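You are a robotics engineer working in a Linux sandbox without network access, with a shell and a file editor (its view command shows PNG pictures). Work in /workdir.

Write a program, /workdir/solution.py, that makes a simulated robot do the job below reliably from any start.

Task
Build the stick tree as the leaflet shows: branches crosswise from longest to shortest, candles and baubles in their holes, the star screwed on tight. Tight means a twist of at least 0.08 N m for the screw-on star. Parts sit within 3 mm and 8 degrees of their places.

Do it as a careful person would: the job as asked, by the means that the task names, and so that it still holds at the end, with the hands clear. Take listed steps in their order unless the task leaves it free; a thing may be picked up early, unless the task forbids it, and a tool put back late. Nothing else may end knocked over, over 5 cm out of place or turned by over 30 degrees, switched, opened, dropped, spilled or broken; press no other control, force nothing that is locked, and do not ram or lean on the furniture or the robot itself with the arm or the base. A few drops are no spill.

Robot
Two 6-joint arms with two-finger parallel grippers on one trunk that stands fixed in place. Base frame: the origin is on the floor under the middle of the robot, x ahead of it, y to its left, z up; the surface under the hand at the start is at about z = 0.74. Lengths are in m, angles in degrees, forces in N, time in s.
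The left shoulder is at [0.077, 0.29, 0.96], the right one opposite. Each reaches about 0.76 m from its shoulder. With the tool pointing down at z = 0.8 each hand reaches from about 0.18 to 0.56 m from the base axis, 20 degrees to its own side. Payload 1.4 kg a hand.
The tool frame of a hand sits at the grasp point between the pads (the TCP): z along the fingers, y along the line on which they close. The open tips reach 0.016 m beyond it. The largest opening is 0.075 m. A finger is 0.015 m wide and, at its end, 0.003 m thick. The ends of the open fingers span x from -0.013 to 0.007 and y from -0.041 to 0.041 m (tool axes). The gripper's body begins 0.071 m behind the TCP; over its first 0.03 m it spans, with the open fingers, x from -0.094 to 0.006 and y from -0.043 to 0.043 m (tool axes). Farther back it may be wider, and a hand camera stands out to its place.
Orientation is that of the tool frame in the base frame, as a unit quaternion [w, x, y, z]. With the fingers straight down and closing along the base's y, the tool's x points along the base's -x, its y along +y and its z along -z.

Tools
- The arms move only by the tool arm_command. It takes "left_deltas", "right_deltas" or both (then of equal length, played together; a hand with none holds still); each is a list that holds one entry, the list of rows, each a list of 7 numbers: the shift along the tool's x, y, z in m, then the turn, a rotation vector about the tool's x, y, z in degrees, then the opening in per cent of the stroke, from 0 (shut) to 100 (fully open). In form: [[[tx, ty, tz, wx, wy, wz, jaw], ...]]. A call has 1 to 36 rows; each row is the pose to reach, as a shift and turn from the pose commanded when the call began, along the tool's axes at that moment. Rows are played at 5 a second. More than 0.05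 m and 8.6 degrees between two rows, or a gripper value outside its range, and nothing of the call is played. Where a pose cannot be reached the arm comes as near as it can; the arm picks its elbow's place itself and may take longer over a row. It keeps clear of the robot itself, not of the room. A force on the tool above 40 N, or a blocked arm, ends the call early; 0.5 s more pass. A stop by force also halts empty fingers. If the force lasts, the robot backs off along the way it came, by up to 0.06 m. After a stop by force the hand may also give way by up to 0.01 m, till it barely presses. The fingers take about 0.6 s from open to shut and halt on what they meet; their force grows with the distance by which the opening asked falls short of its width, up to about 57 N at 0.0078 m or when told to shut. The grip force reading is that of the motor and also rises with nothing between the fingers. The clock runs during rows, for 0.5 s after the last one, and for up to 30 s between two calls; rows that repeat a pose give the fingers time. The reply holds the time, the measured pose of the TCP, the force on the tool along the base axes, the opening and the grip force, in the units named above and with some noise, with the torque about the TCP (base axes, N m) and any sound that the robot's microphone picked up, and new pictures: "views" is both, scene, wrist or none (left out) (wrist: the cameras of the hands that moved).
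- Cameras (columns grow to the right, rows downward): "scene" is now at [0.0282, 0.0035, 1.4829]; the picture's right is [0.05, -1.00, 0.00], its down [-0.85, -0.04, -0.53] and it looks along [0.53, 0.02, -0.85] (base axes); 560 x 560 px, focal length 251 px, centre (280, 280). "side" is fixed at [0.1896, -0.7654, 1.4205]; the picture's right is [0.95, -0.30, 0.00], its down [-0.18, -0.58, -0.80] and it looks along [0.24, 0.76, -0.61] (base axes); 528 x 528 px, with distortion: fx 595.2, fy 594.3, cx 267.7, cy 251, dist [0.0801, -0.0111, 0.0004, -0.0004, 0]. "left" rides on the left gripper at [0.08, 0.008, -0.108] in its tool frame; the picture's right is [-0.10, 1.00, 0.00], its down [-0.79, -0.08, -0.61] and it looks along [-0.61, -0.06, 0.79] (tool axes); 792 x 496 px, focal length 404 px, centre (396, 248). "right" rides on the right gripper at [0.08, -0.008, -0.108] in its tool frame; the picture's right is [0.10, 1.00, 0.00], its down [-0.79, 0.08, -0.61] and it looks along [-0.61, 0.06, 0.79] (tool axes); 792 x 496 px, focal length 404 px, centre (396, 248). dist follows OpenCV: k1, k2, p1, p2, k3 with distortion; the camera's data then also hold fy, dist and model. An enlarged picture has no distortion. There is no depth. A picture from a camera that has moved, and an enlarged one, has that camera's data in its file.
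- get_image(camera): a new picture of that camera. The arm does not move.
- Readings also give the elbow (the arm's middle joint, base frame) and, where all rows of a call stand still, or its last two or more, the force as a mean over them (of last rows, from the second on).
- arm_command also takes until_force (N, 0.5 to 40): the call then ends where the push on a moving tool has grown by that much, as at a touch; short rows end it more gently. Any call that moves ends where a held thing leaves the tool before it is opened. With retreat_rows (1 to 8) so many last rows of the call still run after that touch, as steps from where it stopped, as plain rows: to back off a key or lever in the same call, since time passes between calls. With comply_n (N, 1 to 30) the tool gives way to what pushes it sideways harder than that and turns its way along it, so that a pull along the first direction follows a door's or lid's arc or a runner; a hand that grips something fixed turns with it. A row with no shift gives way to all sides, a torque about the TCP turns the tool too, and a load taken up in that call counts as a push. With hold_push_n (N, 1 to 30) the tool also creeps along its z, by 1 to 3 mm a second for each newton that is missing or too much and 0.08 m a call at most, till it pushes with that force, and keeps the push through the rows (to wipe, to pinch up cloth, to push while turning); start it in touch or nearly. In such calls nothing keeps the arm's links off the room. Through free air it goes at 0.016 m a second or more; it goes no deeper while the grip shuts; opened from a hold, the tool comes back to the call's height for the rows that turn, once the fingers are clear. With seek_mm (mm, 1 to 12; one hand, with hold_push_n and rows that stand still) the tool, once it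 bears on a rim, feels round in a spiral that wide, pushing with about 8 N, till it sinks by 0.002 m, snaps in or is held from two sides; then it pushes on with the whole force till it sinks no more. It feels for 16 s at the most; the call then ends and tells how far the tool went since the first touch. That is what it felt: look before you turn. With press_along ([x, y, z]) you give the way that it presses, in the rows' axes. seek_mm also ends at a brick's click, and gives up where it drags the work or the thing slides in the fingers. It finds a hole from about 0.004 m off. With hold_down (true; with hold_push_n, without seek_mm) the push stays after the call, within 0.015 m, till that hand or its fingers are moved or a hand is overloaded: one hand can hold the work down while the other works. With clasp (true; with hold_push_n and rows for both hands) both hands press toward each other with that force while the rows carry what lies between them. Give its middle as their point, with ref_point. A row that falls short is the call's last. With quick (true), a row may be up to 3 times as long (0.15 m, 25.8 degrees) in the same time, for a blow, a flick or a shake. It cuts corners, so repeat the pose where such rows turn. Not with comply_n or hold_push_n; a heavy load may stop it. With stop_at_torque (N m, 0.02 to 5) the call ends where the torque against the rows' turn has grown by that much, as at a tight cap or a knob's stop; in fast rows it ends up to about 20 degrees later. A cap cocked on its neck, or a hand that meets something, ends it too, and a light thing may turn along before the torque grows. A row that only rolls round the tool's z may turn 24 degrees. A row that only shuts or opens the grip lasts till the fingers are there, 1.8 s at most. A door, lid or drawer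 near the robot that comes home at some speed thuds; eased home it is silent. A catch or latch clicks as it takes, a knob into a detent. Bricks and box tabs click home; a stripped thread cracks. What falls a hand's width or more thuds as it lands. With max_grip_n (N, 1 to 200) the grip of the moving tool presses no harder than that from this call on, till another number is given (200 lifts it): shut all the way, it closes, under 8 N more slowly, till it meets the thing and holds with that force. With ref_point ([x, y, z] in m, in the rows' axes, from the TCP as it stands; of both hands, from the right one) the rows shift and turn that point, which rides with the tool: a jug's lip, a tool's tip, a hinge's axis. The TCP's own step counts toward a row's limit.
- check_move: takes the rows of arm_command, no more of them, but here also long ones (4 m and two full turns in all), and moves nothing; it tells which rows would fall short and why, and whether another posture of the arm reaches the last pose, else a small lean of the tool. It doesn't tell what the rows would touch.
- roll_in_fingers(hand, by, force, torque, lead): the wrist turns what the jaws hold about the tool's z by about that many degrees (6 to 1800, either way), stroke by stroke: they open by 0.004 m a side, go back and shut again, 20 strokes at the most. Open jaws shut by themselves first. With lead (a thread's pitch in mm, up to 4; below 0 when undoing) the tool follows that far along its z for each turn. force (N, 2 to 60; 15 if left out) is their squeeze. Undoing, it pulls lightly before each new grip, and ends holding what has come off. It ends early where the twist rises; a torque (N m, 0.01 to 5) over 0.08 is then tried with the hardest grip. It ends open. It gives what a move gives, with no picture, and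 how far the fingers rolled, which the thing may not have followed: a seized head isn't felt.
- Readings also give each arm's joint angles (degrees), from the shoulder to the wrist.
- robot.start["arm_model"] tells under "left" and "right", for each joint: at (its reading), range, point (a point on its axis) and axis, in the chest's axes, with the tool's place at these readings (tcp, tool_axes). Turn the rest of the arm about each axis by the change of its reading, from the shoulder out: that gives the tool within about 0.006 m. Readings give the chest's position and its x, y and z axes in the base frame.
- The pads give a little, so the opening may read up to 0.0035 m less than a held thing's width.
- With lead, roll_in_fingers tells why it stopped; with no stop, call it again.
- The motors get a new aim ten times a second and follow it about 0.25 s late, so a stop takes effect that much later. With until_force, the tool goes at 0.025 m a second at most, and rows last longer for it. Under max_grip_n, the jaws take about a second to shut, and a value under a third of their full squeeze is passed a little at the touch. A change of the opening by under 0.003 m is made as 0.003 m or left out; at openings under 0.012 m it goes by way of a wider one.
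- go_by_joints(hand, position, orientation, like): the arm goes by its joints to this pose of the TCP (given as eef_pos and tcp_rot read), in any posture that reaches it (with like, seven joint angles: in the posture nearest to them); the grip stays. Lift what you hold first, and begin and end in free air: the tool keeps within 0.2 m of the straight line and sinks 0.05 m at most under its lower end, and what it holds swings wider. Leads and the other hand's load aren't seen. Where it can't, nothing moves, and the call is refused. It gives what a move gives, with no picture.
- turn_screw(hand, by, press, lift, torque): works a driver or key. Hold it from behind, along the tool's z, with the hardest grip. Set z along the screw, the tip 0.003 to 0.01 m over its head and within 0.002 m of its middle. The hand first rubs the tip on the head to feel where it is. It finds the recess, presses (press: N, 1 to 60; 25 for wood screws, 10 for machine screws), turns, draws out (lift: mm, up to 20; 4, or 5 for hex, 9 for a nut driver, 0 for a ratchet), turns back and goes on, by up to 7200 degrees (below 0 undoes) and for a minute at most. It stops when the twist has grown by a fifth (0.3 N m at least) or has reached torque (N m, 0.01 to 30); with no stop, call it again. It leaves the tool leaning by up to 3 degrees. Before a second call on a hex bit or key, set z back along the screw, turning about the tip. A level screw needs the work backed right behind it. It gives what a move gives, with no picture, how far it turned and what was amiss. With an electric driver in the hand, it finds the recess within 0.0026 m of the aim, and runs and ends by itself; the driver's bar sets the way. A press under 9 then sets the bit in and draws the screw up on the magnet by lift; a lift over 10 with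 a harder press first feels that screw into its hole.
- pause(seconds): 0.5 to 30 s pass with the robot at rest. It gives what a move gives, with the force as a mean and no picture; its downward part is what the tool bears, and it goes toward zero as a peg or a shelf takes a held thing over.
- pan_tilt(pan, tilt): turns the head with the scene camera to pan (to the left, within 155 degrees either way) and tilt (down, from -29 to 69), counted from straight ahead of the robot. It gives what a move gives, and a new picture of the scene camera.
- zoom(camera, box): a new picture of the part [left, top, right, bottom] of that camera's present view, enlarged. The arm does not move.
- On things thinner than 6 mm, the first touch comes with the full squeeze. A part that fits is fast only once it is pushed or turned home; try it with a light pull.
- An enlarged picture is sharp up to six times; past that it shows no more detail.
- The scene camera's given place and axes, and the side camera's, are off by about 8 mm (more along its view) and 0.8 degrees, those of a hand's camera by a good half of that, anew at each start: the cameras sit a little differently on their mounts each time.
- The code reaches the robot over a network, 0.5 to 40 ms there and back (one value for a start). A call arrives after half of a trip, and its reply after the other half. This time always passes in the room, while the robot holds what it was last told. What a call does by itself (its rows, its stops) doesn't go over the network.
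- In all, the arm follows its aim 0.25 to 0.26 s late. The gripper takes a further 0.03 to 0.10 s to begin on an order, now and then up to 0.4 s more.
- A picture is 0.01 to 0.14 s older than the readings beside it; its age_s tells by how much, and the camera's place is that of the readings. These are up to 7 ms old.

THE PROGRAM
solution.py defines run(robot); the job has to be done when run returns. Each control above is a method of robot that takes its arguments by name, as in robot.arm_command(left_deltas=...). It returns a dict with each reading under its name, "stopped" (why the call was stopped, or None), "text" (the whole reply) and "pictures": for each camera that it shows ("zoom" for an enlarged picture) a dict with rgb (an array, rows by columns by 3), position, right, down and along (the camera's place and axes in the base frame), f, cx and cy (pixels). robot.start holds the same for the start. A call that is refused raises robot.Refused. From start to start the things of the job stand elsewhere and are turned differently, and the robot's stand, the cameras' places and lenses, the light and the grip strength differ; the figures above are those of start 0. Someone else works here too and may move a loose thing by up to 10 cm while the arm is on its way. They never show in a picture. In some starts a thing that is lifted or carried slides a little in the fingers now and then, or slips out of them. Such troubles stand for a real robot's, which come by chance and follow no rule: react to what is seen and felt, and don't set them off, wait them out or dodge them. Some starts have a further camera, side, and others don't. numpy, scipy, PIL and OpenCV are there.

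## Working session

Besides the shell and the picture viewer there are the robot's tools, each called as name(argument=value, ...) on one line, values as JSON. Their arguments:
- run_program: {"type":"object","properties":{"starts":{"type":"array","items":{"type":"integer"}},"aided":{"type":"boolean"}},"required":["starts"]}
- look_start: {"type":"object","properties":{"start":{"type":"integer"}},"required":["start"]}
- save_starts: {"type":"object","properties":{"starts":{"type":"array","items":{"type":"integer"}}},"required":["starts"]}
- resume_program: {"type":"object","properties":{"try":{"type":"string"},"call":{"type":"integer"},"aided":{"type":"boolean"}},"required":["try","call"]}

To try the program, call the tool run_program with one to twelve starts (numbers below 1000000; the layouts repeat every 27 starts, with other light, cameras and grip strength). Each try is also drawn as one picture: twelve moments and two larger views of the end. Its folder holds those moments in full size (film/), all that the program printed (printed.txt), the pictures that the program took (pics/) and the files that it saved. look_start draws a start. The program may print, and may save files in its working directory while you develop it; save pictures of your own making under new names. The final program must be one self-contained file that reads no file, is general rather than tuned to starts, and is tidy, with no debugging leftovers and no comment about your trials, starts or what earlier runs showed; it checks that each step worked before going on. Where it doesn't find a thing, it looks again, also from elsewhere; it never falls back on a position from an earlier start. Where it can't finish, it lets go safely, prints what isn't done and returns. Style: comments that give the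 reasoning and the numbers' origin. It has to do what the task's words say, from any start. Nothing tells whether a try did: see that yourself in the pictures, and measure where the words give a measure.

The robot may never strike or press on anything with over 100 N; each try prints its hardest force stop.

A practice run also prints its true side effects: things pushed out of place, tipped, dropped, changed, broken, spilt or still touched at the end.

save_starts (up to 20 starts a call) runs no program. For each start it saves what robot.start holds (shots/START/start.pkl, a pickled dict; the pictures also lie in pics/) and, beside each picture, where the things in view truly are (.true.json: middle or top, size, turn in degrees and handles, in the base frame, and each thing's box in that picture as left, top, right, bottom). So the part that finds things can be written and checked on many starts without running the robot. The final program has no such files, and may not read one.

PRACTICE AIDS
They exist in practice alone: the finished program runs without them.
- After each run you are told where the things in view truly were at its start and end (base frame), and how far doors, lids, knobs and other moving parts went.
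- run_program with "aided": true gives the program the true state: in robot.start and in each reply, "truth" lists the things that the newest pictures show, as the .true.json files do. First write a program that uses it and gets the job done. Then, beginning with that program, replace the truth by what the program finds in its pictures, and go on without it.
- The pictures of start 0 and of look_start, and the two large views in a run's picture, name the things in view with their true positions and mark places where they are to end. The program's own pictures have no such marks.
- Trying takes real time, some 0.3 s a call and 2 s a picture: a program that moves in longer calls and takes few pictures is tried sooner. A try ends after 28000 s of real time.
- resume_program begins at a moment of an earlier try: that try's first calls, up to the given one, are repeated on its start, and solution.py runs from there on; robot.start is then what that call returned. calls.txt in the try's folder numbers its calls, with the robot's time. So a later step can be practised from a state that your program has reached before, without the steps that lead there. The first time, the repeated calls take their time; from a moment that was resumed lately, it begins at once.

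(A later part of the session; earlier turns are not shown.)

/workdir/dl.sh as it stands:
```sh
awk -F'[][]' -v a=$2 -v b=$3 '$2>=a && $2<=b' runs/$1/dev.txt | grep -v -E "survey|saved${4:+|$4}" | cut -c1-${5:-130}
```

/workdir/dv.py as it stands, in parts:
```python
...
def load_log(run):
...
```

```bash
cd /workdir; sh dl.sh 031_start70 515 545 "settle|held" 170 | head -30; sh dl.sh 031_start70 650 865 "settle|held|travel|line up" 170 | head -70; cat lk.py | head -20; cat lc.py | head -30
```

```text
[515] travel right 21 rows, miss [0.6 0.8 0.4] [ 0.11  0.2   0.26  0.24  0.17 -0.02] None
[516] travel left 2 rows, miss [-0.6  0.8 -0. ] [-0.06 -0.04 -0.01  0.24  0.23  0.16] bauble
[517] travel right 13 rows, miss [ 0.7 -0.1 -0.6] [-0.02  0.07 -0.07 -0.26 -0.15 -0.1 ] None
[519] carried bauble score 0.74 slid 0.0003 0.5 cost 1.4 play 0.008 hands 2
[523] line up bauble score 0.85 36 on 0.94 129 [ 0.5 -0.5  0.5] [-0.5 -0.1  0. ] model [0. 0. 0.]
[526] tip [-0.  -0.5  8.1] scores 0.87 0.99 carrier [7. 3.] -0.2
[531] left bauble 0.94 32 [-0.   0.1 -0.2 13.7 -0.5 -2.5] foot [ 1.2 -0.6  0.1  0.   0.   0.7]
[531] fetch bauble 13 left cost 10.1 play 0.008 0.004 hold [-6.  0. 32.] [ 0.54  0.   -0.84]
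[532] travel right 13 rows, miss [ 0.3  0.2 -2. ] [ 0.14  0.16 -0.33 -0.32 -0.13 -0.19] None
[533] travel left 23 rows, miss [-2.5  0.4 -1.2] [-0.06 -0.17 -0.43  0.12  0.25 -0.25] None
[534] pick bauble score 0.99 seen 23 moved 0.0004 3.8 up 1.00
[536] pick bauble score 0.99 seen 26 moved 0.0008 2.2 up 1.00
[539] at grip [ 0.7 -0.5 -0.3] opening 0.0343 asked 0.035
[540] gripped 0.017 0.019
[541] lifted 0.99 26 grip off [0.8 0.  0.6 0.  0.  0. ]
[542] travel left 14 rows, miss [-0.2 -0.6  3.8] [-0.09 -0.66 -0.38 -0.46  0.08  0.01] bauble
[543] travel right 14 rows, miss [-1.7  0.7 -0.2] [ 0.22 -0.4  -0.68 -0.4  -0.23 -0.22] None
[545] carried bauble score 0.78 slid 0.0011 1.2 cost 6.2 play 0.004 hands 2
[658] tip [-0.4  0.2 12.5] scores 0.84 0.88 carrier [-35. -13.] -3.4
[661] tip [ 4.5  2.6 13.2] scores 0.86 0.92 carrier [-39.   9.] -2.9
[669] tip [ 0.3 -0.4 12.6] scores 0.78 0.88 carrier [-30. -16.] -3.9
[672] tip [ 5.2  2.9 13.1] scores 0.29 0.88 carrier [-39.  10.] -2.9
[714] tip [ 4.7  2.  12.9] scores 0.69 0.88 carrier [-38. -14.] -2.4
[725] TROUBLE a straight way is out of the left arm's reach
[742] carried bauble score 0.79 slid 0.0033 8.6 cost 1.9 play 0.004 hands 2
[749] carried bauble score 0.68 slid 0.0020 3.7 cost 2.0 play 0.004 hands 2
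[761] tip [-0.9 -0.4 10.2] scores 0.83 0.96 carrier [  0. -21.] 87.1
[766] left bauble 0.86 22 [ 0.6  0.4 -1.3 -1.   4.9  5.6] foot [ 1.2 -0.6  0.1  0.   0.   0.7]
[769] examine bauble [ 0.55  -0.255  0.754] 0.76 27 up 0.21 True
[772] examine bauble [ 0.55  -0.255  0.753] 0.81 25 up 0.21 True
[775] examine bauble [ 0.551 -0.261  0.751] 0.84 23 up 0.25 False
[775] fetch bauble 13 right cost 9.3 play 0.004 0.004 hold [-10.   0.  27.] [ 0.94  0.   -0.34]
[777] pick bauble score 0.91 seen 23 moved 0.0031 2.8 up 0.24
[779] pick bauble score 0.64 seen 24 moved 0.0005 1.2 up 0.22
[782] at grip [-0.7 -0.3  0.2] opening 0.027 asked 0.027
[783] gripped 0.0172 0.019
[784] lifted 0.64 24 grip off [0.5 0.  0.  0.  0.  0. ]
[788] carried bauble score 0.94 slid 0.0017 0.8 cost 6.4 play 0.004 hands 2
[812] tip [-0.3 -0.1  8.4] scores 0.82 0.93 carrier [-3. 14.] -2.2
[817] left bauble 1.00 29 [  0.    0.1  -0.   -2.1  -0.3 -22.6] foot [ 1.1 -1.5  0.   0.   0.  -1.8]
[817] fetch bauble 16 right cost 2.5 play 0.008 0.008 hold [-8.  0. 29.] [ 0.64  0.   -0.77]
[820] pick bauble score 0.11 seen 24 moved 0.0000 0.0 up 1.00
[820] TROUBLE the bauble is not where it was
[828] try seat 16
[830] confirm bauble 0.19 18 [ -0.9  -1.    0.8  -5.7 -15.2 -21.3]
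[833] confirm bauble 0.00 16 [  1.6   1.2  -0.5   9.6 -21.4  13.2]
[836] confirm bauble 0.13 18 [-0.2 -0.6  0.5 -8.3 13.2 -9.1]
[839] search left [0.44  0.12  0.759] 41 of 324 ['bauble']
[841] search left [0.52  0.04  0.759] 17 of 283 ['bauble']
[844] search right [ 0.44  -0.04   0.759] 31 of 266 ['bauble']
[846] search right [ 0.48  -0.04   0.759] 2 of 235 ['bauble']
[849] search left [0.44  0.16  0.759] 23 of 233 []
[852] examine bauble [ 0.389 -0.501  0.744] 0.24 18 up 0.26 True
[856] examine bauble [ 0.363 -0.474  0.74 ] 0.63 17 up 1.00 True
[860] examine bauble [ 0.363 -0.474  0.74 ] 0.00 19 up 1.00 True
[861] TROUBLE the bauble is not to be seen
"""lk.py RUN scale cols n[:cam[:x0,y0,x1,y1]] ...  overlay of the look that ended at call n (cam = index of view); prefix r = raw"""
from dv import *
load_src('head','kin','shapes','fit','parts','body','survey',g=globals())
L=load_log(sys.argv[1]); scale=float(sys.argv[2]); cols=int(sys.argv[3]); ims=[]
def look_pictures(L,n):
    i=[k for k,e in enumerate(L) if e[1]=='note' and e[2]['tag']=='look' and e[0]==n][0]; rec=L[i][2]; out=[]
    for name,pts,T in rec['views']:
        if name in HANDS: p=[e for e in L[:i] if name in (e[3].get('pictures') or {})][-1][3]['pictures'][name]; p=dict(p,rgb=p['rgb'])
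        else:
            Z=[]
            for e in L[:i][::-1]:
                if e[1]=='zoom': Z.insert(0,dict(e[3]['pictures']['zoom'],rgb=e[3]['pictures']['zoom']['rgb']))
                elif Z: break
            p=stitched(Z)
        out.append((name,p,pts,T))
    return out,rec
for a in sys.argv[4:]:
    raw=a[0]=='r'; a=a.lstrip('r').split(':'); V,rec=look_pictures(L,int(a[0]))
    for k,(name,p,pts,T) in enumerate(V):
        if len(a)>1 and a[1] and int(a[1])!=k: continue
"""lc.py RUN x,y,z half scale cols n...  crops round a world point from every view of the looks ending at calls n (or a-b range)"""
from dv import *
load_src('head','kin','shapes','fit','parts','body','survey',g=globals())
def look_pictures(L,i):
    rec=L[i][2]; out=[]
    for name,pts,T in rec['views']:
        if name in HANDS: p=[e for e in L[:i] if name in (e[3].get('pictures') or {})][-1][3]['pictures'][name]; p=dict(p,rgb=p['rgb'])
        else:
            Z=[]
            for e in L[:i][::-1]:
                if e[1]=='zoom': Z.insert(0,dict(e[3]['pictures']['zoom'],rgb=e[3]['pictures']['zoom']['rgb']))
                elif Z: break
            p=stitched(Z)
        out.append((name,p,pts,T))
    return out,rec
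def crops(run,P,half,scale,args):
    L=load_log(run); ims=[]
    for a in args:
        raw=a[0]=='r'; a=a.lstrip('r').split('-'); lo,hi=int(a[0]),int(a[-1])
        for i,e in enumerate(L):
            if e[1]=='note' and e[2]['tag']=='look' and lo<=e[0]<=hi:
                V,rec=look_pictures(L,i)
                for name,p,pts,T in V:
                    v=View(p,Thing(None,T)); uv,d=v.project([P]); u0,v0=uv[0]
                    if d[0]<0 or not(0<u0<v.size[0] and 0<v0<v.size[1]): continue
                    h=half if half>1 else half*v.f/d[0]; k=scale if half>1 else scale/2/h; n=int(2*h*k) if half>1 else int(scale)
                    im=cv2.warpAffine(p['rgb'],np.array([[k,0,-(u0-h)*k],[0,k,-(v0-h)*k]]),(n,n),flags=cv2.INTER_CUBIC)
                    for u,w,g in [] if raw else pts: cv2.circle(im,(int((u-u0+h)*k*16),int((w-v0+h)*k*16)),16,(0,255,255) if g else (255,0,255),-1,cv2.LINE_AA,4)
                    cv2.putText(im,'%s %s'%(e[0],name),(4,16),0,0.5,(255,255,0),2); ims.append(im)
    return ims
```

```bash
cd /workdir; export OMP_NUM_THREADS=1; grep -m1 head runs/031_start70/dev.txt; python lc.py 031_start70 0.50,0.05,0.93 0.05 380 4 r552 r555 r558 r812
```

```text
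[10] head [0.95, 0.86, 0.88, 0.89, 1.0] [0.4408 0.0465 0.749 ] 0.8082926869392395
```

View /workdir/tmp/a.png

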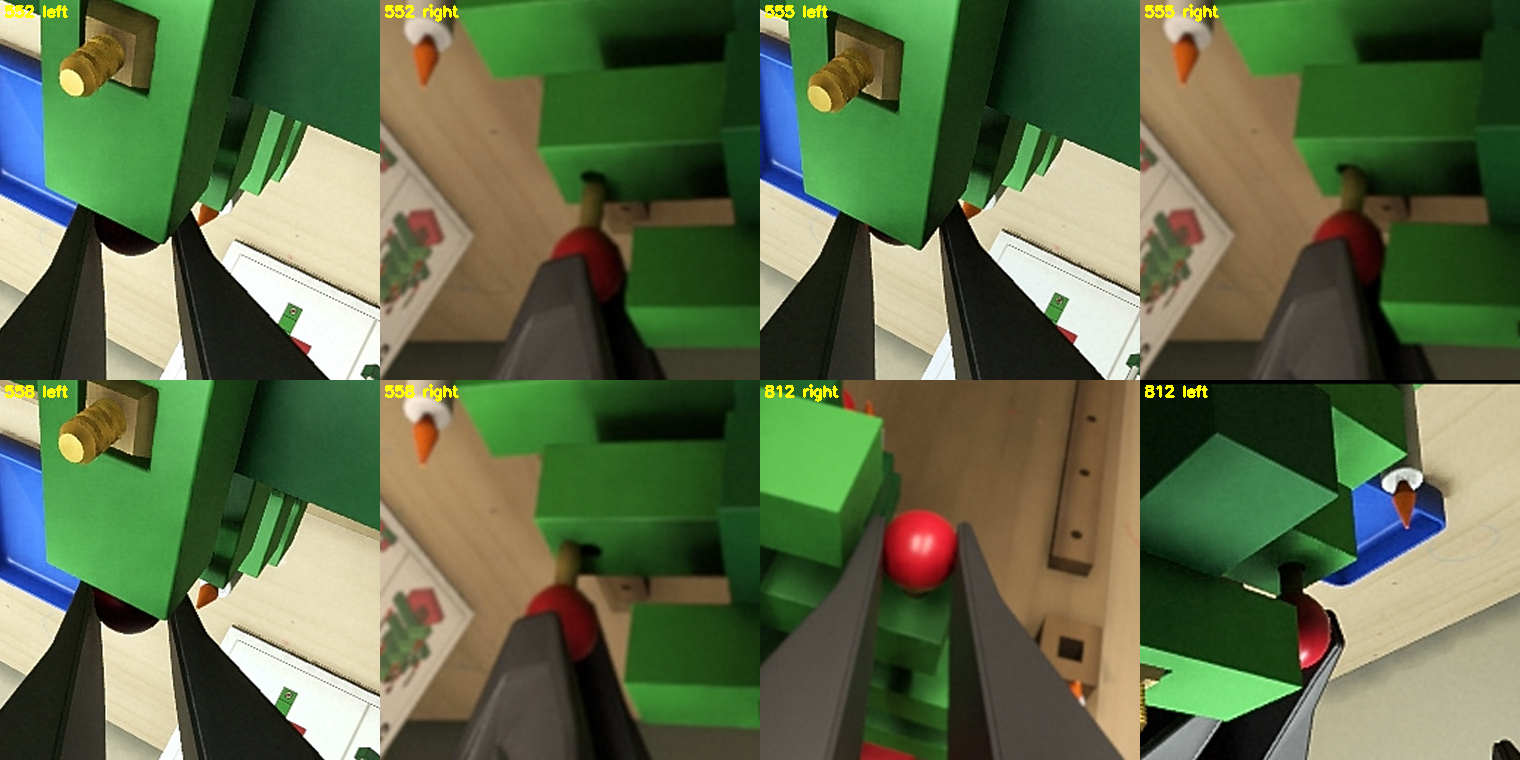

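```bash
cd /workdir; export OMP_NUM_THREADS=1; grep -E "survey|shift|put down|endangered|examine" runs/031_start70/dev.txt | cut -c1-60,420-900 | head -5; grep -m1 survey runs/031_start70/dev.txt | grep -o "('bauble[^)]*)"; cat > t122.py <<'E'
from dv import *
L=load_log('031_start70')
last=None
for e in L:
    t=e[3].get('truth') if e[1]!='note' else None
    if t and e[0] in (8,9,10,534,536,552,555,558,812,820,823,824,825,826,827,828):
        print(e[0],[(x['name'][-6:],np.round(x.get('middle',x.get('top')),4).tolist()) for x in t if 'bauble' in x['name']])
        last=t
print([x for x in last if 'bauble' in x['name']][0])
E
python t122.py; ls runs/031_start70/film
```

```text
[10] survey [('branch 8', [0.277, 0.169, 0.759]), ('branch 5e', [0.567, -0.172, 0.751]), ('candle', [0.562, 0.213, 0.751]), ('candle', [0.561, 0.268, 0.751]), ('bauble', [0.608, -0.289, 0.74]), ('bauble', [0.351, 0.136, 0.749]), ('bauble', [0.553, -0.253, 0.751]), ('bauble', [0.527, 0.168, 0.749])] missing []
[46] examine bauble [ 0.61  -0.288  0.74 ] 0.89 24 up 1.00 F
[48] examine bauble [ 0.55  -0.268  0.751] 0.33 26 up 0.82 F
[51] examine bauble [ 0.553 -0.266  0.75 ] 0.74 28 up 1.00 T
[54] examine bauble [ 0.552 -0.264  0.75 ] 1.00 19 up 1.00 F
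('bauble', [0.608, -0.289, 0.74])
('bauble', [0.351, 0.136, 0.749])
('bauble', [0.553, -0.253, 0.751])
('bauble', [0.527, 0.168, 0.749])
00_0s.png
01_52s.png
02_114s.png
03_199s.png
04_321s.png
05_519s.png
06_715s.png
07_928s.png
08_1154s.png
09_1429s.png
10_1768s.png
11_2164s.pngTraceback (most recent call last):
  File "/workdir/t122.py", line 7, in <module>
    print(e[0],[(x['name'][-6:],np.round(x.get('middle',x.get('top')),4).tolist()) for x in t if 'bauble' in x['name']])
                                ~~~~~~~~^^^^^^^^^^^^^^^^^^^^^^^^^^^^^^^^
    return _wrapfunc(a, 'round', decimals=decimals, out=out)
    return _wrapit(obj, method, *args, **kwds)
    result = getattr(arr, method)(*args, **kwds)
TypeError: unsupported operand type(s) for *: 'NoneType' and 'float'
```

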